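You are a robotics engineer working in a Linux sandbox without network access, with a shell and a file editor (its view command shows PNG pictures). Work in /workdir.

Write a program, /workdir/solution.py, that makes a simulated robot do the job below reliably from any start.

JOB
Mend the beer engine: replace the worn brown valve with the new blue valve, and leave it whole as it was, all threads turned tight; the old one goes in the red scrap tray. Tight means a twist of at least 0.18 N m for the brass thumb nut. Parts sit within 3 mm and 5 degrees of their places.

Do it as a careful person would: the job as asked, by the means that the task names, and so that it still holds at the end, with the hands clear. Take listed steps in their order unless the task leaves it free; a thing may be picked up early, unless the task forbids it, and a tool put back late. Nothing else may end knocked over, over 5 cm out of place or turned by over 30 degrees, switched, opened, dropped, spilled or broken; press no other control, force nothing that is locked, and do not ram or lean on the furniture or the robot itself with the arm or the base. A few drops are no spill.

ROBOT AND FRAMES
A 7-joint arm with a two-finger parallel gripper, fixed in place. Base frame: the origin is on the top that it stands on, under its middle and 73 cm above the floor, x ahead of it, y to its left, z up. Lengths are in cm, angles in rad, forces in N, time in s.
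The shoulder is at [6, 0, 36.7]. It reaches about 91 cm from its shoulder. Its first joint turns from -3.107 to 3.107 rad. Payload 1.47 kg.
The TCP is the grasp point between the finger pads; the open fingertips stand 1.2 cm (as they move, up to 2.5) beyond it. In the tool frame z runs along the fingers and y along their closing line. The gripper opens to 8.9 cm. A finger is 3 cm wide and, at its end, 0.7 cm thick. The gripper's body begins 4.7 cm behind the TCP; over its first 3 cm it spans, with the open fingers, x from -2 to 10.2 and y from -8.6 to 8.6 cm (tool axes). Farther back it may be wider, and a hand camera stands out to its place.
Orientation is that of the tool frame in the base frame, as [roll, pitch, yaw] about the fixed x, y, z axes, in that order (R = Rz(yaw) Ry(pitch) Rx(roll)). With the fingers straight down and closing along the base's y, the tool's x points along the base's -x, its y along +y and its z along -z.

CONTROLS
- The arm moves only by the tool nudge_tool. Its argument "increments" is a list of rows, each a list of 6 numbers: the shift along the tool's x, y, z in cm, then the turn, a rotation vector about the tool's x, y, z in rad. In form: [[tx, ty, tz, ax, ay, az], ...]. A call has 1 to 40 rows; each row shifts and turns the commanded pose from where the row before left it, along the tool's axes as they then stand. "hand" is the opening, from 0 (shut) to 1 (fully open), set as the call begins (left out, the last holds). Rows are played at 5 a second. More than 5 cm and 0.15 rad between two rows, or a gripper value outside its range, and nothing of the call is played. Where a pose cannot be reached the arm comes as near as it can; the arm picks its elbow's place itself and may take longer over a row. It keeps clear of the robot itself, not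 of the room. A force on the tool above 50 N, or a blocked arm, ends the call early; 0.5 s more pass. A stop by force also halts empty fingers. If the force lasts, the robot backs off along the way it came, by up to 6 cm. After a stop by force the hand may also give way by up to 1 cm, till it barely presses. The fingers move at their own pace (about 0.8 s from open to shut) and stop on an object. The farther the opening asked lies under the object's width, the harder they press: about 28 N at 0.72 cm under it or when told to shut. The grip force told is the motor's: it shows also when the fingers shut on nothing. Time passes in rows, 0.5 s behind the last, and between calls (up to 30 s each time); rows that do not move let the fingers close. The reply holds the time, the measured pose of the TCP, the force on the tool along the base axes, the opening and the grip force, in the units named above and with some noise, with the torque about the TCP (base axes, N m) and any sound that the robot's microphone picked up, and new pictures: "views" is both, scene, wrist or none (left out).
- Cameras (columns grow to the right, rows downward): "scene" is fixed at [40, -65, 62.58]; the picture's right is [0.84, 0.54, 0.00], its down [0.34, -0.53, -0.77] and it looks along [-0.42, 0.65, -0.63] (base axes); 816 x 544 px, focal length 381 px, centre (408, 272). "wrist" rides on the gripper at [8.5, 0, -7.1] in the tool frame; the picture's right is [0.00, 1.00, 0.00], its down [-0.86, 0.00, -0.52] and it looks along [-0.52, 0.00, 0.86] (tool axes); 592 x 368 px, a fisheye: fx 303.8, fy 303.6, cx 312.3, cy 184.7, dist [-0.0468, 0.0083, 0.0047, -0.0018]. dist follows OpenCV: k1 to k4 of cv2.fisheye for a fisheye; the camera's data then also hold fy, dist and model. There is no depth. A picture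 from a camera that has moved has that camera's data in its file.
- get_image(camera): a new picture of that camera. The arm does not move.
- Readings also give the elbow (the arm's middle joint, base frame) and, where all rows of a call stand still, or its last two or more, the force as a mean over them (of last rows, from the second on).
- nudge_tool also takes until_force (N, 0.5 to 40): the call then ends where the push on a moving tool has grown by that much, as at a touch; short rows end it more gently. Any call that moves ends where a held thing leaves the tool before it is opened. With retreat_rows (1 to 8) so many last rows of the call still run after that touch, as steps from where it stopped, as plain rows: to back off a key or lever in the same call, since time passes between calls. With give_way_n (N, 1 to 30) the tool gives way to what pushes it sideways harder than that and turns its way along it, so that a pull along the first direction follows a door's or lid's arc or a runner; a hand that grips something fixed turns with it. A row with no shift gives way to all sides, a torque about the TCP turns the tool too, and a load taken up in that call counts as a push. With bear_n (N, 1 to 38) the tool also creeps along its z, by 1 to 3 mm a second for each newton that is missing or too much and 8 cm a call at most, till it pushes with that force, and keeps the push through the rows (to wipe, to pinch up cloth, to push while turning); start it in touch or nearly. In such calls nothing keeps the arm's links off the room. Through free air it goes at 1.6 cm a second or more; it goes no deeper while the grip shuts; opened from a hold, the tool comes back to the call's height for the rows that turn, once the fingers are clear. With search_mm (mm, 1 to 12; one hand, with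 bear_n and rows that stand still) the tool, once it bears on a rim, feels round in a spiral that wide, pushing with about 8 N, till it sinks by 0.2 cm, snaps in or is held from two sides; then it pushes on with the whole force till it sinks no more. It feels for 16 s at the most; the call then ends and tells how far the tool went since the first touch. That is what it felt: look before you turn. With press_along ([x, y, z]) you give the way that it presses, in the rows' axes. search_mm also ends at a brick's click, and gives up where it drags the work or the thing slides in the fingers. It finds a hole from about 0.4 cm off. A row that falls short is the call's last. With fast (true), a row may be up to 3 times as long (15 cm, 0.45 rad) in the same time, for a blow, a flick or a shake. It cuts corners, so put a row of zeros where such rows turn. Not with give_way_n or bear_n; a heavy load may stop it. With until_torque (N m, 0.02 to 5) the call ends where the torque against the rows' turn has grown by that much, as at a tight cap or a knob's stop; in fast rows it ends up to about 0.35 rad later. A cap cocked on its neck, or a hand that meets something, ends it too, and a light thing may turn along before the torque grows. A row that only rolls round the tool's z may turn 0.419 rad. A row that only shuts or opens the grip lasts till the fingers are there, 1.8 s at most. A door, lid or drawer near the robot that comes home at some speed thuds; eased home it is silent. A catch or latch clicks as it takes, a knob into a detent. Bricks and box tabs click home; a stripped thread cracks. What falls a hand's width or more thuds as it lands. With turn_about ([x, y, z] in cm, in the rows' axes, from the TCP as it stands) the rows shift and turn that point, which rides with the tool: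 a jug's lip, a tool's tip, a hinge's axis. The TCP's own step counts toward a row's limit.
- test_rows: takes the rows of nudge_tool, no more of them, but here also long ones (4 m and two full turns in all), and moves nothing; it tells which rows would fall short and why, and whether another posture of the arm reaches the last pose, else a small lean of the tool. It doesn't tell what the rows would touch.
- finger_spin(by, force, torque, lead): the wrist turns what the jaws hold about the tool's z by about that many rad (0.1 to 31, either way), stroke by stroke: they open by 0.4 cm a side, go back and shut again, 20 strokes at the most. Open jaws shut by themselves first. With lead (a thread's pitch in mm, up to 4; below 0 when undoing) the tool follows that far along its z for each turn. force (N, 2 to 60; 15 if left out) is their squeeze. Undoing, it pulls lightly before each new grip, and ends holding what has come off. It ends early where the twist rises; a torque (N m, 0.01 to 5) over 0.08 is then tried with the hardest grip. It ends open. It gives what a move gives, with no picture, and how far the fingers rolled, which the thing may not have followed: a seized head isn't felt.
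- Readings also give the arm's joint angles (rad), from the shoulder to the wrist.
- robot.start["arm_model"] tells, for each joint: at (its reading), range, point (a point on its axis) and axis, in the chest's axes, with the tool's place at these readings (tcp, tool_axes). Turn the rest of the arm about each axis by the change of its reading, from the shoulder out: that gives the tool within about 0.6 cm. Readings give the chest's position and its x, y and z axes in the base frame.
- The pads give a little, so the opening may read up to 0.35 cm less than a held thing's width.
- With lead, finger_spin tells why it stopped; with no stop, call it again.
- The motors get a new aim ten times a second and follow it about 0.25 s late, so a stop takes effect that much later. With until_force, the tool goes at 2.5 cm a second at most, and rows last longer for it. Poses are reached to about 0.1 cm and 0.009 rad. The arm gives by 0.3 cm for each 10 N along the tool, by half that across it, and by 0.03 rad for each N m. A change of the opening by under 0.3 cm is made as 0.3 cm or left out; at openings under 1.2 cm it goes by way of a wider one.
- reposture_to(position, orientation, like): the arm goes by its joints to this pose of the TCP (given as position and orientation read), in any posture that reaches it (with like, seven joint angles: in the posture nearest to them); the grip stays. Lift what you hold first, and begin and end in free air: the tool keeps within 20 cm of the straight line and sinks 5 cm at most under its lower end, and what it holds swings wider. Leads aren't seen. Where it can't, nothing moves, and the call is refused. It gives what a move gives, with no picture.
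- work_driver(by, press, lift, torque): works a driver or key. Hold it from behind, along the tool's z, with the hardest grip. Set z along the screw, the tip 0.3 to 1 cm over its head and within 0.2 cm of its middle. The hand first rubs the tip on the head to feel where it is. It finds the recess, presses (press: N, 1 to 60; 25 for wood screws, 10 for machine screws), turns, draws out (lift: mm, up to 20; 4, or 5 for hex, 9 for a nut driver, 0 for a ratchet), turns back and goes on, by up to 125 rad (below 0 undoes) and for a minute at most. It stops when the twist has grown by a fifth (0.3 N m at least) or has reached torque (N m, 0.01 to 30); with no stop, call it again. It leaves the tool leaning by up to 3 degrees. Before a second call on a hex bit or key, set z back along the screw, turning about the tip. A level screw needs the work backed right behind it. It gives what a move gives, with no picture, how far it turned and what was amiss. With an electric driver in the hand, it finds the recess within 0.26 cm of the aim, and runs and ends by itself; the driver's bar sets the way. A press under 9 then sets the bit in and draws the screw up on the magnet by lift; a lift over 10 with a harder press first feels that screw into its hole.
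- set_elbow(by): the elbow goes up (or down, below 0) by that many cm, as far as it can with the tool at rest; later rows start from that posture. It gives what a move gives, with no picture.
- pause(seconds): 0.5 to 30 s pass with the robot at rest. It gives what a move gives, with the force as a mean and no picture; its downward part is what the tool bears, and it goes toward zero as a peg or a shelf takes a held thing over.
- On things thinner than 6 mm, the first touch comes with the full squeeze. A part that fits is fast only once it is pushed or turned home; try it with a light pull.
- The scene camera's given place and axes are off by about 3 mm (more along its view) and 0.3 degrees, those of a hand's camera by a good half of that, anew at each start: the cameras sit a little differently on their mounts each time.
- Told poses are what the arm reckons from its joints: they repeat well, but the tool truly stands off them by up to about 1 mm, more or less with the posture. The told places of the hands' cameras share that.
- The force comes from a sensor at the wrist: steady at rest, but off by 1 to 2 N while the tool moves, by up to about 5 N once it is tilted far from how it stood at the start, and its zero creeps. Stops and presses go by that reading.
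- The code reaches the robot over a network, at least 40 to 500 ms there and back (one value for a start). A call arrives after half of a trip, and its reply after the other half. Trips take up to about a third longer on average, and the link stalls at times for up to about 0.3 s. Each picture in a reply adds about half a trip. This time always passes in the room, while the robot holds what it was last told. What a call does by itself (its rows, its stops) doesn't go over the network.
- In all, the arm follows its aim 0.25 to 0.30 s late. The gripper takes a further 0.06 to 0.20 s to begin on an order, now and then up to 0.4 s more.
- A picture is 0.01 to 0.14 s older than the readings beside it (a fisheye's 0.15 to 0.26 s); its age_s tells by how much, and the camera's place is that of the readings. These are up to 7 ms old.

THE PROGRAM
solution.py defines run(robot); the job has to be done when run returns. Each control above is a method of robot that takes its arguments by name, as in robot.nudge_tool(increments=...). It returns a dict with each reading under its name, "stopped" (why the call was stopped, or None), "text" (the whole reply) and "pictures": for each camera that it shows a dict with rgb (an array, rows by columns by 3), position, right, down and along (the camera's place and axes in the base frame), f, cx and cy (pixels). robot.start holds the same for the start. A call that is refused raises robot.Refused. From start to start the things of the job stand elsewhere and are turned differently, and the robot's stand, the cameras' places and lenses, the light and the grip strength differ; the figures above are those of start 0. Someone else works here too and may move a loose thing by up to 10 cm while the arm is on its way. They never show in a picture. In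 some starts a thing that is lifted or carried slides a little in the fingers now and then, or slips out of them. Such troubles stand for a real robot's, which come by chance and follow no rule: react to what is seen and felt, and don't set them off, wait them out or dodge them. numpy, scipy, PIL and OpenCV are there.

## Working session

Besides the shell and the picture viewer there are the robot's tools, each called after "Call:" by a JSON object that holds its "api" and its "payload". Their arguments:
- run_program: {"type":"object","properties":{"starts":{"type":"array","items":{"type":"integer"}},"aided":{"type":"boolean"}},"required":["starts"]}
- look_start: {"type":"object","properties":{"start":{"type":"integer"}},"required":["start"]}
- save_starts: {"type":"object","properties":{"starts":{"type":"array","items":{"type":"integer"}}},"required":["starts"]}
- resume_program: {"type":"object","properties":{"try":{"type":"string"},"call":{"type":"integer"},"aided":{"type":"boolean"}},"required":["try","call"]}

Start 0 reads:
clock: 0.0
position: [-14.79, -42.98, 34.66]
orientation: [-3.141, 0.0, -3.14]
wrist_force: [0.0, 0.0, 0.0]
ft_torque: [0.01, 0.0, 0.0]
width: 8.88
grasp_force: 0.0
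joint angles: [-2.007, 0.014, -0.016, 1.969, 0.0, 1.159, 1.119]
elbow: [3.48, -5.09, 65.92]
chest position: [-0.01, 0.0, 36.69]
chest axes: [[1.0, 0.0004, 0.0], [-0.0004, 1.0, 0.0], [0.0, 0.0, 1.0]]
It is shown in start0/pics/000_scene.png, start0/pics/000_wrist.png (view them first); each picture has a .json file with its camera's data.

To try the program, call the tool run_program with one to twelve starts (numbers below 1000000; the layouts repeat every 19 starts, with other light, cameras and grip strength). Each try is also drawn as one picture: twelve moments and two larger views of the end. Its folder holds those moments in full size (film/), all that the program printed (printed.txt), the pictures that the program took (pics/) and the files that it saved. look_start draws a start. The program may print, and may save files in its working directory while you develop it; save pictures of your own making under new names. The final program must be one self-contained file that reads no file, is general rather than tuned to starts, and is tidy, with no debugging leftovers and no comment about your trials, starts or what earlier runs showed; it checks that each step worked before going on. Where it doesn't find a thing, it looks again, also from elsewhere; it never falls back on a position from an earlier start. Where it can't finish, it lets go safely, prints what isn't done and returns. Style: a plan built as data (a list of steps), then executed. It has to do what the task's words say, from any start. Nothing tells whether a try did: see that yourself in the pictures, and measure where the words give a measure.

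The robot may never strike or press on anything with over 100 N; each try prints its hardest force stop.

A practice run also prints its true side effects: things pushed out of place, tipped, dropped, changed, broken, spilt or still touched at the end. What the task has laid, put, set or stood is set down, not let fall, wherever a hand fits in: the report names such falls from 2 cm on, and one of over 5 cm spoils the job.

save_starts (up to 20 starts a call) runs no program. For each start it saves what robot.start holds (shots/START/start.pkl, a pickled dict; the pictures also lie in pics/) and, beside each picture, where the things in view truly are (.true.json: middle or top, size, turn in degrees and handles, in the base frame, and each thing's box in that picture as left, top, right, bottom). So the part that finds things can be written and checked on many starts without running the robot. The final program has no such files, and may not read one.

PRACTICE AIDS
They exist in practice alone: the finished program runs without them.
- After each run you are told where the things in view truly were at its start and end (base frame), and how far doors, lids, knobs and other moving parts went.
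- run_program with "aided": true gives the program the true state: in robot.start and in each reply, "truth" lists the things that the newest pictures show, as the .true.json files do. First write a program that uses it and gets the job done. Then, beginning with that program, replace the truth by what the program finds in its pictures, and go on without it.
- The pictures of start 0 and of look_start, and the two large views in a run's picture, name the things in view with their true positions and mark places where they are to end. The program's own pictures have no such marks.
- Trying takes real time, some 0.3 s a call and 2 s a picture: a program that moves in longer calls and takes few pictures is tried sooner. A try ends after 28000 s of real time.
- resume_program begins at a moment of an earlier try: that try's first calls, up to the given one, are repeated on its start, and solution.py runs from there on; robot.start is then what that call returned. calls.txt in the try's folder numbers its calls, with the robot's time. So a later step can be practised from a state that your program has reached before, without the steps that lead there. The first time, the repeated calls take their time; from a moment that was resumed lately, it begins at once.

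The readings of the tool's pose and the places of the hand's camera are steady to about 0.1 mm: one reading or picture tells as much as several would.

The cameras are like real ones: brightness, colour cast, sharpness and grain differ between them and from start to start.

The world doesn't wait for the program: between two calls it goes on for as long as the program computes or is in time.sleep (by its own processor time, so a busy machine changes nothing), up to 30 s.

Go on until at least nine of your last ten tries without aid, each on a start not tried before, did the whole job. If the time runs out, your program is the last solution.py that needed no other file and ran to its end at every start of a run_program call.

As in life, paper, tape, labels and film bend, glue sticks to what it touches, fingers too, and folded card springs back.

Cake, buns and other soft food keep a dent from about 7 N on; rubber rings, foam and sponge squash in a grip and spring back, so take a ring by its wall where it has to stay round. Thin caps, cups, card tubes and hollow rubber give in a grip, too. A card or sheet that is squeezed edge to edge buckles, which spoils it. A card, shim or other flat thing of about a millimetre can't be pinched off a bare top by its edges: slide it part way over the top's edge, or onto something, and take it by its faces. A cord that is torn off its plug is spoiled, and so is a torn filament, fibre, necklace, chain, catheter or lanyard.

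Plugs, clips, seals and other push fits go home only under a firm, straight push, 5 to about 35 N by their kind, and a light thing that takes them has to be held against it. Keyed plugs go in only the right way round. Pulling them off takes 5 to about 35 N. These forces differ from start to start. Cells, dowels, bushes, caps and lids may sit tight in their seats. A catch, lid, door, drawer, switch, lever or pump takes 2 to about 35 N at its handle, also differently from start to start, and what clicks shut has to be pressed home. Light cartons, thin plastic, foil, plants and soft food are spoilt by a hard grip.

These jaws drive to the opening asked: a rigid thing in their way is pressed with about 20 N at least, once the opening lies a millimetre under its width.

```bash
cd /workdir; ls -laR . | head -50; cat start0/pics/*.json; nproc; free -g; python3 -c "import cv2, numpy, scipy; print(cv2.__version__, numpy.__version__, scipy.__version__)"
```

```text
.:
total 16
drwxr-xr-x  4 agent agent 4096 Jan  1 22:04 .
drwxr-xr-x 22 root  root  4096 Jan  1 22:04 ..
drwxr-xr-x  2 agent agent 4096 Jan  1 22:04 pics
drwxr-xr-x  3 agent agent 4096 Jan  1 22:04 start0

./pics:
total 8
drwxr-xr-x 2 agent agent 4096 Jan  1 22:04 .
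drwxr-xr-x 4 agent agent 4096 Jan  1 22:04 ..

./start0:
total 12
drwxr-xr-x 3 agent agent 4096 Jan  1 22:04 .
drwxr-xr-x 4 agent agent 4096 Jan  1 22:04 ..
drwxr-xr-x 2 agent agent 4096 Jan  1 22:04 pics

./start0/pics:
total 944
drwxr-xr-x 2 agent agent   4096 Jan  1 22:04 .
drwxr-xr-x 3 agent agent   4096 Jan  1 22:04 ..
-rw-r--r-- 1 agent agent    192 Jan  1  1970 000_scene.json
-rw-r--r-- 1 agent agent 673612 Jan  1  1970 000_scene.png
-rw-r--r-- 1 agent agent    268 Jan  1  1970 000_wrist.json
-rw-r--r-- 1 agent agent 271901 Jan  1  1970 000_wrist.png
{"position": [40.0, -65.0, 62.58], "right": [0.8425, 0.5387, 0.0], "down": [0.3411, -0.5335, -0.774], "along": [-0.4169, 0.6521, -0.6332], "f": 381.0, "cx": 408.0, "cy": 272.0, "age_s": 0.041}{"position": [-23.32, -43.02, 41.73], "right": [-0.0028, 1.0, 0.0], "down": [0.8569, 0.0024, 0.5156], "along": [0.5156, 0.0015, -0.8569], "f": 303.8, "cx": 312.3, "cy": 184.7, "fy": 303.6, "dist": [-0.0468, 0.0083, 0.0047, -0.0018], "model": "fisheye", "age_s": 0.197}2
               total        used        free      shared  buff/cache   available
Mem:               3           0           3           0           0           3
Swap:              0           0           0
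4.12.0 2.3.5 1.16.1
```

View /workdir/start0/pics/000_scene.png

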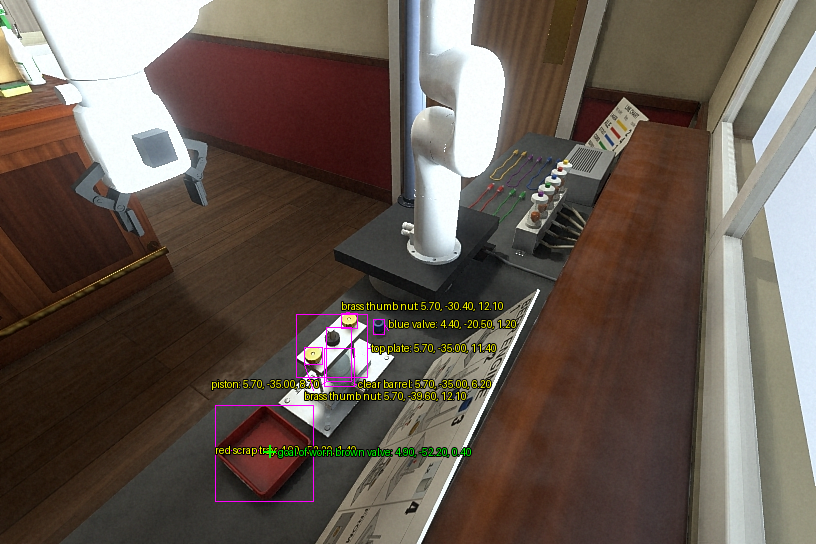

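View /workdir/start0/pics/000_wrist.png

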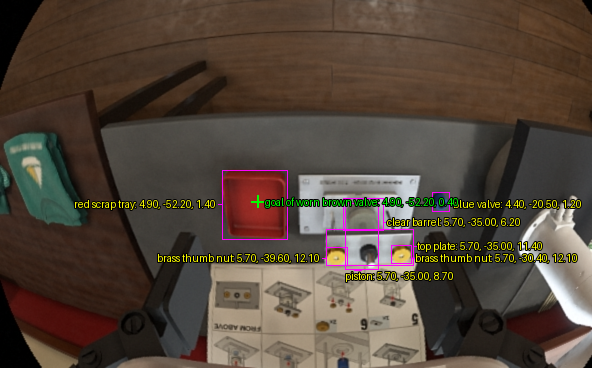

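Call:
{"api": "save_starts", "payload": {"starts": [0,1,2,3,4,5,6,7,8,9,10,11,12,13,14,15,16,17,18]}}

```text
shots/0: start.pkl, pics/000_scene.true.json, pics/000_wrist.true.json
shots/1: start.pkl, pics/000_scene.true.json, pics/000_wrist.true.json
shots/2: start.pkl, pics/000_scene.true.json, pics/000_wrist.true.json
shots/3: start.pkl, pics/000_scene.true.json, pics/000_wrist.true.json
shots/4: start.pkl, pics/000_scene.true.json, pics/000_wrist.true.json
shots/5: start.pkl, pics/000_scene.true.json, pics/000_wrist.true.json
shots/6: start.pkl, pics/000_scene.true.json, pics/000_wrist.true.json
shots/7: start.pkl, pics/000_scene.true.json, pics/000_wrist.true.json
shots/8: start.pkl, pics/000_scene.true.json, pics/000_wrist.true.json
shots/9: start.pkl, pics/000_scene.true.json, pics/000_wrist.true.json
shots/10: start.pkl, pics/000_scene.true.json, pics/000_wrist.true.json
shots/11: start.pkl, pics/000_scene.true.json, pics/000_wrist.true.json
shots/12: start.pkl, pics/000_scene.true.json, pics/000_wrist.true.json
shots/13: start.pkl, pics/000_scene.true.json, pics/000_wrist.true.json
shots/14: start.pkl, pics/000_scene.true.json, pics/000_wrist.true.json
shots/15: start.pkl, pics/000_scene.true.json, pics/000_wrist.true.json
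shots/16: start.pkl, pics/000_scene.true.json, pics/000_wrist.true.json
shots/17: start.pkl, pics/000_scene.true.json, pics/000_wrist.true.json
shots/18: start.pkl, pics/000_scene.true.json, pics/000_wrist.true.json
```

```bash
cd /workdir; ls -R shots/0; cat shots/0/pics/*.true.json; python3 -c "
import pickle
s=pickle.load(open('shots/0/start.pkl','rb'))
for k,v in s.items():
    if k=='pictures':
        for c,p in v.items():
            print(c,{a:(b if a!='rgb' else b.shape) for a,b in p.items()})
    else: print(k,repr(v))
"
```

```text
shots/0:
pics
start.pkl

shots/0/pics:
000_scene.json
000_scene.png
000_scene.true.json
000_wrist.json
000_wrist.png
000_wrist.true.json
{"time_s": 0.0, "things": [{"name": "blue valve", "centre": [4.4, -20.5, 1.2], "size": [2.4, 2.4, 2.4], "yaw": -26.0, "tilt": 0, "foot_top_z": [0.0, 2.4], "box": [373, 319, 384, 334]}, {"name": "clear barrel", "centre": [5.7, -35.0, 6.2], "size": [5.6, 5.6, 8.0], "yaw": -90.0, "tilt": 0, "foot_top_z": [2.2, 10.2], "box": [324, 348, 354, 386]}, {"name": "piston", "centre": [5.7, -35.0, 8.7], "size": [4.7, 4.7, 11.5], "yaw": -90.0, "tilt": 0, "foot_top_z": [2.9, 14.4], "box": [326, 327, 351, 381]}, {"name": "top plate", "centre": [5.7, -35.0, 11.4], "size": [12.0, 5.6, 2.4], "yaw": -90.0, "tilt": 0, "foot_top_z": [10.2, 12.6], "box": [296, 314, 367, 377]}, {"name": "brass thumb nut", "centre": [5.7, -30.4, 12.1], "size": [2.8, 2.8, 1.5], "yaw": -90.0, "tilt": 0, "foot_top_z": [11.4, 12.9], "box": [341, 313, 357, 328]}, {"name": "brass thumb nut", "centre": [5.7, -39.6, 12.1], "size": [2.8, 2.8, 1.5], "yaw": -90.0, "tilt": 0, "foot_top_z": [11.4, 12.9], "box": [304, 347, 322, 364]}, {"name": "scrap tray", "top": [4.9, -52.2, 0.4], "size": [11.4, 9.4], "yaw": -2.0}, {"name": "red scrap tray", "centre":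 [4.9, -52.2, 1.4], "size": [12.0, 10.0, 2.8], "yaw": -2.0, "tilt": 0, "foot_top_z": [0.0, 2.8], "box": [215, 405, 313, 501]}]}{"time_s": 0.0, "things": [{"name": "blue valve", "centre": [4.4, -20.5, 1.2], "size": [2.4, 2.4, 2.4], "yaw": -26.0, "tilt": 0, "foot_top_z": [0.0, 2.4], "box": [432, 192, 449, 211]}, {"name": "clear barrel", "centre": [5.7, -35.0, 6.2], "size": [5.6, 5.6, 8.0], "yaw": -90.0, "tilt": 0, "foot_top_z": [2.2, 10.2], "box": [343, 198, 383, 230]}, {"name": "piston", "centre": [5.7, -35.0, 8.7], "size": [4.7, 4.7, 11.5], "yaw": -90.0, "tilt": 0, "foot_top_z": [2.9, 14.4], "box": [345, 203, 378, 269]}, {"name": "top plate", "centre": [5.7, -35.0, 11.4], "size": [12.0, 5.6, 2.4], "yaw": -90.0, "tilt": 0, "foot_top_z": [10.2, 12.6], "box": [326, 229, 413, 265]}, {"name": "brass thumb nut", "centre": [5.7, -30.4, 12.1], "size": [2.8, 2.8, 1.5], "yaw": -90.0, "tilt": 0, "foot_top_z": [11.4, 12.9], "box": [391, 245, 411, 263]}, {"name": "brass thumb nut", "centre": [5.7, -39.6, 12.1], "size": [2.8, 2.8, 1.5], "yaw": -90.0, "tilt": 0, "foot_top_z": [11.4, 12.9], "box": [326, 247, 347, 265]}, {"name": "scrap tray", "top": [4.9, -52.2, 0.4], "size": [11.4, 9.4], "yaw": -2.0}, {"name": "red scrap tray", "centre": [4.9, -52.2, 1.4], "size": [12.0, 10.0, 2.8], "yaw": -2.0, "tilt": 0, "foot_top_z": [0.0, 2.8], "box": [222, 170, 287, 239]}]}stopped None
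text 'clock: 0.0\nposition: [-14.79, -42.98, 34.66]\norientation: [-3.141, 0.0, -3.14]\nwrist_force: [0.0, 0.0, 0.0]\nft_torque: [0.01, 0.0, 0.0]\nwidth: 8.88\ngrasp_force: 0.0\njoint angles: [-2.007, 0.014, -0.016, 1.969, 0.0, 1.159, 1.119]\nelbow: [3.48, -5.09, 65.92]\nchest position: [-0.01, 0.0, 36.69]\nchest axes: [[1.0, 0.0004, 0.0], [-0.0004, 1.0, 0.0], [0.0, 0.0, 1.0]]'
clock 0.0
position [-14.79, -42.98, 34.66]
orientation [-3.141, 0.0, -3.14]
wrist_force [0.0, 0.0, 0.0]
ft_torque [0.01, 0.0, 0.0]
width 8.88
grasp_force 0.0
joint angles [-2.007, 0.014, -0.016, 1.969, 0.0, 1.159, 1.119]
elbow [3.48, -5.09, 65.92]
chest position [-0.01, 0.0, 36.69]
chest axes [[1.0, 0.0004, 0.0], [-0.0004, 1.0, 0.0], [0.0, 0.0, 1.0]]
scene {'position': array([ 40.  , -65.  ,  62.58]), 'right': array([0.8425, 0.5387, 0.    ]), 'down': array([ 0.3411, -0.5335, -0.774 ]), 'along': array([-0.4169,  0.6521, -0.6332]), 'f': 381.0, 'cx': 408.0, 'cy': 272.0, 'age_s': 0.041, 'rgb': (544, 816, 3)}
wrist {'position': array([-23.32, -43.02,  41.73]), 'right': array([-0.0028,  1.    ,  0.    ]), 'down': array([0.8569, 0.0024, 0.5156]), 'along': array([ 0.5156,  0.0015, -0.8569]), 'f': 303.8, 'cx': 312.3, 'cy': 184.7, 'fy': 303.6, 'dist': array([-0.0468,  0.0083,  0.0047, -0.0018]), 'model': 'fisheye', 'age_s': 0.197, 'rgb': (368, 592, 3)}
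arm_model {'at': [-2.00643, 0.01344, -0.01518, 1.96856, 0.0, 1.15872, 1.11858], 'range': [[-3.05433, 3.05433], [-2.02458, 2.05949], [-3.05433, 3.05433], [-0.05236, 3.15905], [-3.05433, 3.05433], [-1.65806, 3.10669], [-3.05433, 3.05433]], 'point': [[6.0, 0.0, 0.0], [6.0, 0.0, 0.0], [5.83, -0.36, 29.3], [3.55, -5.08, 29.23], [-11.49, -36.13, 22.65], [-11.49, -36.13, 22.65], [-14.8, -42.97, 12.96]], 'axis': [[0.0, 0.0, 1.0], [0.9066, -0.422, 0.0], [-0.0056, -0.0121, 0.9999], [0.9001, -0.4358, -0.0002], [-0.3995, -0.825, -0.3996], [0.9001, -0.4358, -0.0002], [-0.0007, -0.0009, -1.0]], 'slides': [False, False, False, False, False, False, False], 'tcp': [-14.81, -42.99, -2.02], 'tool_axes': [[-1.0, -0.0014, 0.0007], [-0.0014, 1.0, -0.0009], [-0.0007, -0.0009, -1.0]]}
```

```bash
cd /workdir; cat > /tmp/sum.py <<'E'
import pickle,json
for i in range(19):
    s=pickle.load(open(f'shots/{i}/start.pkl','rb'))
    print('---',i,s['position'],s['orientation'],s['joint angles'],s['chest position'], {c:(list(p['position']),p['f'],p['rgb'].shape) for c,p in s['pictures'].items()})
    seen={}
    for c in('scene','wrist'):
        t=json.load(open(f'shots/{i}/pics/000_{c}.true.json'))
        for th in t['things']:
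            k=(th['name'],tuple(th.get('centre',th.get('top'))))
            seen.setdefault(k,[th,[]])[1].append(c[0])
    for k,(th,c) in seen.items():
        print('   ',k,th['size'],th['yaw'],th.get('foot_top_z'),''.join(c))
E
python3 /tmp/sum.py | sed 's/np.float64//g'
```

```text
--- 0 [-14.79, -42.98, 34.66] [-3.141, 0.0, -3.14] [-2.007, 0.014, -0.016, 1.969, 0.0, 1.159, 1.119] [-0.01, 0.0, 36.69] {'scene': ([(40.0), (-65.0), (62.58)], 381.0, (544, 816, 3)), 'wrist': ([(-23.32), (-43.02), (41.73)], 303.8, (368, 592, 3))}
    ('blue valve', (4.4, -20.5, 1.2)) [2.4, 2.4, 2.4] -26.0 [0.0, 2.4] sw
    ('clear barrel', (5.7, -35.0, 6.2)) [5.6, 5.6, 8.0] -90.0 [2.2, 10.2] sw
    ('piston', (5.7, -35.0, 8.7)) [4.7, 4.7, 11.5] -90.0 [2.9, 14.4] sw
    ('top plate', (5.7, -35.0, 11.4)) [12.0, 5.6, 2.4] -90.0 [10.2, 12.6] sw
    ('brass thumb nut', (5.7, -30.4, 12.1)) [2.8, 2.8, 1.5] -90.0 [11.4, 12.9] sw
    ('brass thumb nut', (5.7, -39.6, 12.1)) [2.8, 2.8, 1.5] -90.0 [11.4, 12.9] sw
    ('scrap tray', (4.9, -52.2, 0.4)) [11.4, 9.4] -2.0 None sw
    ('red scrap tray', (4.9, -52.2, 1.4)) [12.0, 10.0, 2.8] -2.0 [0.0, 2.8] sw
--- 1 [-1.14, 49.71, 40.12] [-3.141, 0.0, 3.141] [1.616, 0.079, 0.101, 1.737, -0.009, 1.328, -1.422] [0.01, -0.0, 36.7] {'scene': ([(40.0), (-50.0), (62.58)], 347.1, (544, 816, 3)), 'wrist': ([(-9.65), (49.67), (47.18)], 303.8, (368, 592, 3))}
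    ('blue valve', (36.8, 30.3, 1.2)) [2.4, 2.4, 2.4] 14.0 [0.0, 2.4] sw
    ('clear barrel', (20.7, 28.8, 6.2)) [5.6, 5.6, 8.0] 45.0 [2.2, 10.2] sw
    ('piston', (20.7, 28.8, 8.7)) [4.7, 4.7, 11.5] 45.0 [2.9, 14.4] sw
    ('top plate', (20.7, 28.8, 11.4)) [12.0, 5.6, 2.4] 45.0 [10.2, 12.6] sw
    ('brass thumb nut', (17.5, 25.5, 12.1)) [2.8, 2.8, 1.5] 45.0 [11.4, 12.9] sw
    ('brass thumb nut', (24.0, 32.0, 12.1)) [2.8, 2.8, 1.5] 45.0 [11.4, 12.9] sw
    ('scrap tray', (37.4, 43.6, 0.4)) [11.4, 9.4] -25.0 None sw
    ('leaflet', (8.1, 47.6, 13.3)) [42.0, 19.3, 26.5] 52.0 [0.0, 26.5] sw
--- 2 [43.59, -15.56, 36.03] [-3.141, 0.0, -3.142] [-0.92, -0.262, 0.478, 2.185, 0.129, 1.192, 2.639] [-0.01, -0.02, 36.7] {'scene': ([(5.0), (50.0), (62.57)], 322.4, (544, 816, 3)), 'wrist': ([(35.03), (-15.59), (43.06)], 303.8, (368, 592, 3))}
    ('blue valve', (38.4, -16.0, 1.2)) [2.4, 2.4, 2.4] -164.0 [0.0, 2.4] sw
    ('clear barrel', (28.8, -20.7, 6.2)) [5.6, 5.6, 8.0] -45.0 [2.2, 10.2] sw
    ('piston', (28.8, -20.7, 8.7)) [4.7, 4.7, 11.5] -45.0 [2.9, 14.4] sw
    ('top plate', (28.8, -20.7, 11.4)) [12.0, 5.6, 2.4] -45.0 [10.2, 12.6] sw
    ('brass thumb nut', (25.5, -17.5, 12.1)) [2.8, 2.8, 1.5] -45.0 [11.4, 12.9] sw
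    ('brass thumb nut', (32.0, -24.0, 12.1)) [2.8, 2.8, 1.5] -45.0 [11.4, 12.9] sw
    ('scrap tray', (51.1, -38.0, 0.4)) [11.4, 9.4] -45.0 None sw
    ('leaflet', (41.4, 0.0, 13.3)) [42.0, 19.3, 26.5] -45.0 [0.0, 26.5] sw
    ('red scrap tray', (51.1, -38.0, 1.4)) [12.0, 10.0, 2.8] -45.0 [0.0, 2.8] sw
--- 3 [37.59, -27.01, 42.69] [3.14, 0.0, 3.14] [-0.833, -0.216, 0.11, 1.981, 0.026, 1.377, 2.414] [0.01, 0.0, 36.69] {'scene': ([(40.0), (65.0), (62.58)], 413.0, (544, 816, 3)), 'wrist': ([(29.05), (-27.03), (49.74)], 303.8, (368, 592, 3))}
    ('blue valve', (28.9, -22.7, 1.2)) [2.4, 2.4, 2.4] 151.0 [0.0, 2.4] sw
    ('clear barrel', (24.3, -35.0, 6.2)) [5.6, 5.6, 8.0] 90.0 [2.2, 10.2] sw
    ('piston', (24.3, -35.0, 8.7)) [4.7, 4.7, 11.5] 90.0 [2.9, 14.4] sw
    ('top plate', (24.3, -35.0, 11.4)) [12.0, 5.6, 2.4] 90.0 [10.2, 12.6] sw
    ('brass thumb nut', (24.3, -39.6, 12.1)) [2.8, 2.8, 1.5] 90.0 [11.4, 12.9] sw
    ('brass thumb nut', (24.3, -30.4, 12.1)) [2.8, 2.8, 1.5] 90.0 [11.4, 12.9] sw
    ('scrap tray', (22.9, -12.0, 0.4)) [11.4, 9.4] 146.0 None sw
--- 4 [43.23, -16.62, 40.11] [-3.141, 0.001, -3.14] [-0.841, -0.262, 0.374, 2.08, 0.098, 1.306, 2.634] [-0.02, 0.01, 36.69] {'scene': ([(40.0), (-65.0), (62.57)], 384.4, (544, 816, 3)), 'wrist': ([(34.71), (-16.66), (47.17)], 303.8, (368, 592, 3))}
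    ('blue valve', (51.0, 2.4, 1.2)) [2.4, 2.4, 2.4] -24.0 [0.0, 2.4] sw
    ('clear barrel', (35.0, 5.7, 6.2)) [5.6, 5.6, 8.0] 0.0 [2.2, 10.2] sw
    ('piston', (35.0, 5.7, 8.7)) [4.7, 4.7, 11.5] 0.0 [2.9, 14.4] sw
    ('top plate', (35.0, 5.7, 11.4)) [12.0, 5.6, 2.4] 0.0 [10.2, 12.6] sw
    ('brass thumb nut', (30.4, 5.7, 12.1)) [2.8, 2.8, 1.5] 0.0 [11.4, 12.9] sw
    ('brass thumb nut', (39.6, 5.7, 12.1)) [2.8, 2.8, 1.5] 0.0 [11.4, 12.9] sw
    ('scrap tray', (63.0, 9.2, 0.4)) [11.4, 9.4] 0.0 None sw
--- 5 [38.97, 31.39, 39.92] [-3.141, 0.0, -3.142] [0.663, -0.082, 0.094, 1.923, 0.009, 1.299, -2.386] [-0.02, -0.0, 36.68] {'scene': ([(5.0), (-65.0), (78.57)], 368.1, (544, 816, 3)), 'wrist': ([(30.43), (31.36), (46.94)], 303.8, (368, 592, 3))}
    ('blue valve', (50.7, -2.3, 1.2)) [2.4, 2.4, 2.4] -97.0 [0.0, 2.4] sw
    ('clear barrel', (30.0, 5.7, 6.2)) [5.6, 5.6, 8.0] 0.0 [2.2, 10.2] sw
    ('piston', (30.0, 5.7, 8.7)) [4.7, 4.7, 11.5] 0.0 [2.9, 14.4] sw
    ('top plate', (30.0, 5.7, 11.4)) [12.0, 5.6, 2.4] 0.0 [10.2, 12.6] sw
    ('brass thumb nut', (25.4, 5.7, 12.1)) [2.8, 2.8, 1.5] 0.0 [11.4, 12.9] sw
    ('brass thumb nut', (34.6, 5.7, 12.1)) [2.8, 2.8, 1.5] 0.0 [11.4, 12.9] sw
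    ('scrap tray', (55.3, 9.7, 0.4)) [11.4, 9.4] -17.0 None sw
    ('leaflet', (35.2, 27.9, 13.3)) [42.0, 19.3, 26.5] 1.0 [0.0, 26.5] sw
--- 6 [23.27, -30.59, 34.18] [-3.142, 0.0, 3.141] [-1.131, -0.412, 0.065, 2.4, 0.028, 1.154, 2.058] [0.0, -0.02, 36.7] {'scene': ([(5.0), (-65.0), (62.58)], 371.3, (544, 816, 3)), 'wrist': ([(14.72), (-30.62), (41.21)], 303.8, (368, 592, 3))}
    ('blue valve', (42.4, -30.8, 1.2)) [2.4, 2.4, 2.4] 2.0 [0.0, 2.4] sw
    ('clear barrel', (28.8, -20.7, 6.2)) [5.6, 5.6, 8.0] -45.0 [2.2, 10.2] sw
    ('piston', (28.8, -20.7, 8.7)) [4.7, 4.7, 11.5] -45.0 [2.9, 14.4] sw
    ('top plate', (28.8, -20.7, 11.4)) [12.0, 5.6, 2.4] -45.0 [10.2, 12.6] sw
    ('brass thumb nut', (25.5, -17.5, 12.1)) [2.8, 2.8, 1.5] -45.0 [11.4, 12.9] sw
    ('brass thumb nut', (32.0, -24.0, 12.1)) [2.8, 2.8, 1.5] -45.0 [11.4, 12.9] sw
    ('scrap tray', (51.1, -38.0, 0.4)) [11.4, 9.4] -45.0 None sw
    ('leaflet', (39.4, -1.6, 13.3)) [42.0, 19.3, 26.5] -54.0 [0.0, 26.5] sw
    ('red scrap tray', (51.1, -38.0, 1.4)) [12.0, 10.0, 2.8] -45.0 [0.0, 2.8] sw
--- 7 [39.51, 35.92, 38.22] [-3.142, 0.0, 3.142] [0.695, 0.044, 0.129, 1.831, -0.005, 1.267, -2.316] [-0.01, -0.01, 36.7] {'scene': ([(22.0), (-65.0), (62.57)], 306.4, (544, 816, 3)), 'wrist': ([(30.98), (35.9), (45.26)], 303.8, (368, 592, 3))}
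    ('blue valve', (48.0, -1.6, 1.2)) [2.4, 2.4, 2.4] 95.0 [0.0, 2.4] sw
    ('clear barrel', (35.0, 5.7, 6.2)) [5.6, 5.6, 8.0] 0.0 [2.2, 10.2] sw
    ('piston', (35.0, 5.7, 8.7)) [4.7, 4.7, 11.5] 0.0 [2.9, 14.4] sw
    ('top plate', (35.0, 5.7, 11.4)) [12.0, 5.6, 2.4] 0.0 [10.2, 12.6] sw
    ('brass thumb nut', (30.4, 5.7, 12.1)) [2.8, 2.8, 1.5] 0.0 [11.4, 12.9] sw
    ('brass thumb nut', (39.6, 5.7, 12.1)) [2.8, 2.8, 1.5] 0.0 [11.4, 12.9] sw
    ('scrap tray', (57.2, 0.4, 0.4)) [11.4, 9.4] 96.0 None sw
    ('leaflet', (43.1, 23.7, 13.3)) [42.0, 19.3, 26.5] -2.0 [0.0, 26.5] sw
--- 8 [6.99, 38.07, 35.39] [-3.142, 0.0, -3.142] [1.302, -0.323, 0.218, 2.283, 0.073, 1.176, -1.662] [0.01, -0.01, 36.71] {'scene': ([(40.0), (-65.0), (62.58)], 304.1, (544, 816, 3)), 'wrist': ([(-1.54), (38.05), (42.41)], 303.8, (368, 592, 3))}
    ('blue valve', (36.2, 34.6, 1.2)) [2.4, 2.4, 2.4] -67.0 [0.0, 2.4] sw
    ('clear barrel', (24.2, 25.2, 6.2)) [5.6, 5.6, 8.0] 45.0 [2.2, 10.2] sw
    ('piston', (24.2, 25.2, 8.7)) [4.7, 4.7, 11.5] 45.0 [2.9, 14.4] sw
    ('top plate', (24.2, 25.2, 11.4)) [12.0, 5.6, 2.4] 45.0 [10.2, 12.6] sw
    ('brass thumb nut', (21.0, 22.0, 12.1)) [2.8, 2.8, 1.5] 45.0 [11.4, 12.9] sw
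    ('brass thumb nut', (27.5, 28.5, 12.1)) [2.8, 2.8, 1.5] 45.0 [11.4, 12.9] sw
    ('scrap tray', (41.6, 47.5, 0.4)) [11.4, 9.4] 45.0 None sw
    ('leaflet', (8.6, 41.6, 13.3)) [42.0, 19.3, 26.5] 45.0 [0.0, 26.5] sw
--- 9 [44.11, 26.53, 39.75] [-3.141, -0.001, -3.141] [0.497, -0.051, 0.108, 1.895, 0.005, 1.297, -2.538] [0.01, -0.0, 36.7] {'scene': ([(40.0), (-50.0), (62.58)], 407.0, (544, 816, 3)), 'wrist': ([(35.59), (26.5), (46.81)], 303.8, (368, 592, 3))}
    ('blue valve', (27.0, 42.4, 1.2)) [2.4, 2.4, 2.4] -175.0 [0.0, 2.4] sw
    ('clear barrel', (20.7, 28.8, 6.2)) [5.6, 5.6, 8.0] 45.0 [2.2, 10.2] sw
    ('piston', (20.7, 28.8, 8.7)) [4.7, 4.7, 11.5] 45.0 [2.9, 14.4] sw
    ('top plate', (20.7, 28.8, 11.4)) [12.0, 5.6, 2.4] 45.0 [10.2, 12.6] sw
    ('brass thumb nut', (17.5, 25.5, 12.1)) [2.8, 2.8, 1.5] 45.0 [11.4, 12.9] sw
    ('brass thumb nut', (24.0, 32.0, 12.1)) [2.8, 2.8, 1.5] 45.0 [11.4, 12.9] sw
    ('scrap tray', (36.1, 49.2, 0.4)) [11.4, 9.4] -156.0 None sw
--- 10 [41.29, -20.85, 32.96] [3.142, -0.002, -3.14] [-0.667, -0.199, 0.126, 2.243, 0.026, 1.096, 2.585] [-0.01, 0.03, 36.71] {'scene': ([(40.0), (65.0), (62.57)], 380.6, (544, 816, 3)), 'wrist': ([(32.78), (-20.87), (40.01)], 303.8, (368, 592, 3))}
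    ('blue valve', (30.8, -9.6, 1.2)) [2.4, 2.4, 2.4] 142.0 [0.0, 2.4] sw
    ('clear barrel', (41.9, -7.5, 6.2)) [5.6, 5.6, 8.0] 135.0 [2.2, 10.2] sw
    ('piston', (41.9, -7.5, 8.7)) [4.7, 4.7, 11.5] 135.0 [2.9, 14.4] sw
    ('top plate', (41.9, -7.5, 11.4)) [12.0, 5.6, 2.4] 135.0 [10.2, 12.6] sw
    ('brass thumb nut', (45.2, -10.8, 12.1)) [2.8, 2.8, 1.5] 135.0 [11.4, 12.9] sw
    ('brass thumb nut', (38.7, -4.3, 12.1)) [2.8, 2.8, 1.5] 135.0 [11.4, 12.9] sw
    ('scrap tray', (26.6, 5.8, 0.4)) [11.4, 9.4] -28.0 None sw
    ('leaflet', (28.7, -26.9, 13.3)) [42.0, 19.3, 26.5] 134.0 [0.0, 26.5] sw
    ('red scrap tray', (26.6, 5.8, 1.4)) [12.0, 10.0, 2.8] -28.0 [0.0, 2.8] sw
--- 11 [40.73, 15.24, 36.47] [3.142, 0.0, -3.141] [1.272, -0.459, -0.733, 2.251, -0.318, 1.257, -2.447] [0.02, 0.01, 36.71] {'scene': ([(40.0), (-50.0), (62.58)], 407.9, (544, 816, 3)), 'wrist': ([(32.22), (15.2), (43.5)], 303.8, (368, 592, 3))}
    ('blue valve', (26.9, 36.6, 1.2)) [2.4, 2.4, 2.4] 77.0 [0.0, 2.4] sw
    ('clear barrel', (20.7, 21.7, 6.2)) [5.6, 5.6, 8.0] 45.0 [2.2, 10.2] sw
    ('piston', (20.7, 21.7, 8.7)) [4.7, 4.7, 11.5] 45.0 [2.9, 14.4] sw
    ('top plate', (20.7, 21.7, 11.4)) [12.0, 5.6, 2.4] 45.0 [10.2, 12.6] sw
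    ('brass thumb nut', (17.5, 18.5, 12.1)) [2.8, 2.8, 1.5] 45.0 [11.4, 12.9] sw
    ('brass thumb nut', (24.0, 25.0, 12.1)) [2.8, 2.8, 1.5] 45.0 [11.4, 12.9] sw
    ('scrap tray', (38.0, 44.0, 0.4)) [11.4, 9.4] 45.0 None sw
--- 12 [42.03, -17.27, 40.46] [-3.141, 0.002, -3.141] [-0.85, -0.291, 0.351, 2.098, 0.103, 1.318, 2.602] [0.03, 0.03, 36.67] {'scene': ([(22.0), (65.0), (78.58)], 339.0, (544, 816, 3)), 'wrist': ([(33.48), (-17.28), (47.48)], 303.8, (368, 592, 3))}
    ('blue valve', (23.7, -21.0, 1.2)) [2.4, 2.4, 2.4] -73.0 [0.0, 2.4] sw
    ('clear barrel', (24.3, -35.0, 6.2)) [5.6, 5.6, 8.0] 90.0 [2.2, 10.2] sw
    ('piston', (24.3, -35.0, 8.7)) [4.7, 4.7, 11.5] 90.0 [2.9, 14.4] sw
    ('top plate', (24.3, -35.0, 11.4)) [12.0, 5.6, 2.4] 90.0 [10.2, 12.6] sw
    ('brass thumb nut', (24.3, -39.6, 12.1)) [2.8, 2.8, 1.5] 90.0 [11.4, 12.9] sw
    ('brass thumb nut', (24.3, -30.4, 12.1)) [2.8, 2.8, 1.5] 90.0 [11.4, 12.9] sw
    ('scrap tray', (25.6, -9.2, 0.4)) [11.4, 9.4] 106.0 None sw
    ('red scrap tray', (25.6, -9.2, 1.4)) [12.0, 10.0, 2.8] 106.0 [0.0, 2.8] sw
--- 13 [35.71, 39.72, 40.58] [-3.142, 0.0, 3.14] [0.808, 0.056, 0.124, 1.749, -0.007, 1.337, -2.206] [-0.02, 0.01, 36.7] {'scene': ([(22.0), (-50.0), (62.58)], 316.0, (544, 816, 3)), 'wrist': ([(27.19), (39.69), (47.62)], 303.8, (368, 592, 3))}
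    ('blue valve', (15.3, 36.4, 1.2)) [2.4, 2.4, 2.4] 161.0 [0.0, 2.4] sw
    ('clear barrel', (20.7, 28.8, 6.2)) [5.6, 5.6, 8.0] 45.0 [2.2, 10.2] sw
    ('piston', (20.7, 28.8, 8.7)) [4.7, 4.7, 11.5] 45.0 [2.9, 14.4] sw
    ('top plate', (20.7, 28.8, 11.4)) [12.0, 5.6, 2.4] 45.0 [10.2, 12.6] sw
    ('brass thumb nut', (17.5, 25.5, 12.1)) [2.8, 2.8, 1.5] 45.0 [11.4, 12.9] sw
    ('brass thumb nut', (24.0, 32.0, 12.1)) [2.8, 2.8, 1.5] 45.0 [11.4, 12.9] sw
    ('scrap tray', (38.0, 51.1, 0.4)) [11.4, 9.4] 45.0 None sw
    ('red scrap tray', (38.0, 51.1, 1.4)) [12.0, 10.0, 2.8] 45.0 [0.0, 2.8] sw
--- 14 [17.69, -36.78, 33.21] [-3.138, 0.0, 3.138] [-1.346, -0.284, 0.077, 2.32, 0.023, 1.103, 1.862] [0.0, -0.0, 36.72] {'scene': ([(40.0), (-65.0), (62.58)], 371.7, (544, 816, 3)), 'wrist': ([(9.18), (-36.76), (40.26)], 303.8, (368, 592, 3))}
    ('blue valve', (32.1, -35.6, 1.2)) [2.4, 2.4, 2.4] 45.0 [0.0, 2.4] sw
    ('clear barrel', (28.8, -20.7, 6.2)) [5.6, 5.6, 8.0] -45.0 [2.2, 10.2] sw
    ('piston', (28.8, -20.7, 8.7)) [4.7, 4.7, 11.5] -45.0 [2.9, 14.4] sw
    ('top plate', (28.8, -20.7, 11.4)) [12.0, 5.6, 2.4] -45.0 [10.2, 12.6] sw
    ('brass thumb nut', (25.5, -17.5, 12.1)) [2.8, 2.8, 1.5] -45.0 [11.4, 12.9] sw
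    ('brass thumb nut', (32.0, -24.0, 12.1)) [2.8, 2.8, 1.5] -45.0 [11.4, 12.9] sw
    ('scrap tray', (51.1, -38.0, 0.4)) [11.4, 9.4] -45.0 None sw
--- 15 [21.21, -29.25, 35.44] [3.141, 0.0, 3.142] [-1.208, -0.501, 0.098, 2.429, 0.051, 1.213, 2.002] [-0.01, -0.01, 36.69] {'scene': ([(40.0), (50.0), (62.58)], 366.1, (544, 816, 3)), 'wrist': ([(12.67), (-29.27), (42.51)], 303.8, (368, 592, 3))}
    ('blue valve', (14.5, -43.0, 1.2)) [2.4, 2.4, 2.4] 42.0 [0.0, 2.4] sw
    ('clear barrel', (5.7, -35.0, 6.2)) [5.6, 5.6, 8.0] -90.0 [2.2, 10.2] sw
    ('piston', (5.7, -35.0, 8.7)) [4.7, 4.7, 11.5] -90.0 [2.9, 14.4] sw
    ('top plate', (5.7, -35.0, 11.4)) [12.0, 5.6, 2.4] -90.0 [10.2, 12.6] sw
    ('brass thumb nut', (5.7, -30.4, 12.1)) [2.8, 2.8, 1.5] -90.0 [11.4, 12.9] sw
    ('brass thumb nut', (5.7, -39.6, 12.1)) [2.8, 2.8, 1.5] -90.0 [11.4, 12.9] sw
    ('scrap tray', (10.2, -55.2, 0.4)) [11.4, 9.4] 22.0 None sw
    ('leaflet', (30.0, -34.5, 13.3)) [42.0, 19.3, 26.5] -89.0 [0.0, 26.5] sw
    ('red scrap tray', (10.2, -55.2, 1.4)) [12.0, 10.0, 2.8] 22.0 [0.0, 2.8] sw
--- 16 [-4.06, 44.51, 40.05] [3.141, 0.0, -3.141] [1.686, -0.079, 0.103, 1.916, 0.009, 1.304, -1.354] [-0.01, 0.02, 36.69] {'scene': ([(40.0), (-65.0), (62.58)], 336.0, (544, 816, 3)), 'wrist': ([(-12.59), (44.46), (47.11)], 303.8, (368, 592, 3))}
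    ('blue valve', (33.6, 35.1, 1.2)) [2.4, 2.4, 2.4] 108.0 [0.0, 2.4] sw
    ('clear barrel', (20.7, 28.8, 6.2)) [5.6, 5.6, 8.0] 45.0 [2.2, 10.2] sw
    ('piston', (20.7, 28.8, 8.7)) [4.7, 4.7, 11.5] 45.0 [2.9, 14.4] sw
    ('top plate', (20.7, 28.8, 11.4)) [12.0, 5.6, 2.4] 45.0 [10.2, 12.6] sw
    ('brass thumb nut', (17.5, 25.5, 12.1)) [2.8, 2.8, 1.5] 45.0 [11.4, 12.9] sw
    ('brass thumb nut', (24.0, 32.0, 12.1)) [2.8, 2.8, 1.5] 45.0 [11.4, 12.9] sw
    ('scrap tray', (38.7, 46.5, 0.4)) [11.4, 9.4] -106.0 None sw
    ('leaflet', (5.2, 43.8, 13.3)) [42.0, 19.3, 26.5] 49.0 [0.0, 26.5] sw
--- 17 [35.44, 12.12, 39.79] [-3.141, 0.0, 3.14] [1.175, -0.691, -0.579, 2.327, -0.36, 1.431, -2.381] [-0.0, -0.01, 36.69] {'scene': ([(22.0), (-65.0), (62.58)], 360.8, (544, 816, 3)), 'wrist': ([(26.93), (12.11), (46.84)], 303.8, (368, 592, 3))}
    ('blue valve', (14.3, 34.4, 1.2)) [2.4, 2.4, 2.4] 29.0 [0.0, 2.4] sw
    ('clear barrel', (20.7, 28.8, 6.2)) [5.6, 5.6, 8.0] 45.0 [2.2, 10.2] sw
    ('piston', (20.7, 28.8, 8.7)) [4.7, 4.7, 11.5] 45.0 [2.9, 14.4] sw
    ('top plate', (20.7, 28.8, 11.4)) [12.0, 5.6, 2.4] 45.0 [10.2, 12.6] sw
    ('brass thumb nut', (17.5, 25.5, 12.1)) [2.8, 2.8, 1.5] 45.0 [11.4, 12.9] sw
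    ('brass thumb nut', (24.0, 32.0, 12.1)) [2.8, 2.8, 1.5] 45.0 [11.4, 12.9] sw
    ('scrap tray', (38.0, 51.1, 0.4)) [11.4, 9.4] 45.0 None sw
--- 18 [30.93, -28.53, 39.38] [3.141, 0.0, 3.142] [-0.944, -0.339, 0.079, 2.189, 0.028, 1.292, 2.264] [-0.0, -0.0, 36.7] {'scene': ([(5.0), (-65.0), (62.58)], 334.2, (544, 816, 3)), 'wrist': ([(22.42), (-28.53), (46.44)], 303.8, (368, 592, 3))}
    ('blue valve', (39.8, -28.0, 1.2)) [2.4, 2.4, 2.4] -70.0 [0.0, 2.4] sw
    ('clear barrel', (21.7, -20.7, 6.2)) [5.6, 5.6, 8.0] -45.0 [2.2, 10.2] sw
    ('piston', (21.7, -20.7, 8.7)) [4.7, 4.7, 11.5] -45.0 [2.9, 14.4] sw
    ('top plate', (21.7, -20.7, 11.4)) [12.0, 5.6, 2.4] -45.0 [10.2, 12.6] sw
    ('brass thumb nut', (18.5, -17.5, 12.1)) [2.8, 2.8, 1.5] -45.0 [11.4, 12.9] sw
    ('brass thumb nut', (25.0, -24.0, 12.1)) [2.8, 2.8, 1.5] -45.0 [11.4, 12.9] sw
    ('scrap tray', (35.6, -39.4, 0.4)) [11.4, 9.4] 83.0 None sw
    ('leaflet', (42.5, -8.1, 13.3)) [42.0, 19.3, 26.5] -44.0 [0.0, 26.5] sw
    ('red scrap tray', (35.6, -39.4, 1.4)) [12.0, 10.0, 2.8] 83.0 [0.0, 2.8] sw
```

```bash
cd /workdir; mkdir -p tmp; python3 -c "
import cv2,numpy as np
for c,n,w in (('scene',6,2),('wrist',9,3)):
  for b in range(0,19,n):
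    ims=[cv2.imread(f'shots/{i}/pics/000_{c}.png') for i in range(b,min(b+n,19))]
    sh=ims[0].shape
    ims=[cv2.resize(i,(sh[1],sh[0])) for i in ims]
    while len(ims)<n: ims.append(np.zeros(sh,np.uint8))
    cv2.imwrite(f'tmp/{c}_{b}.png',np.vstack([np.hstack(ims[r:r+w]) for r in range(0,n,w)]))
"; ls tmp
```

```text
scene_0.png
scene_12.png
scene_18.png
scene_6.png
wrist_0.png
wrist_18.png
wrist_9.png
```

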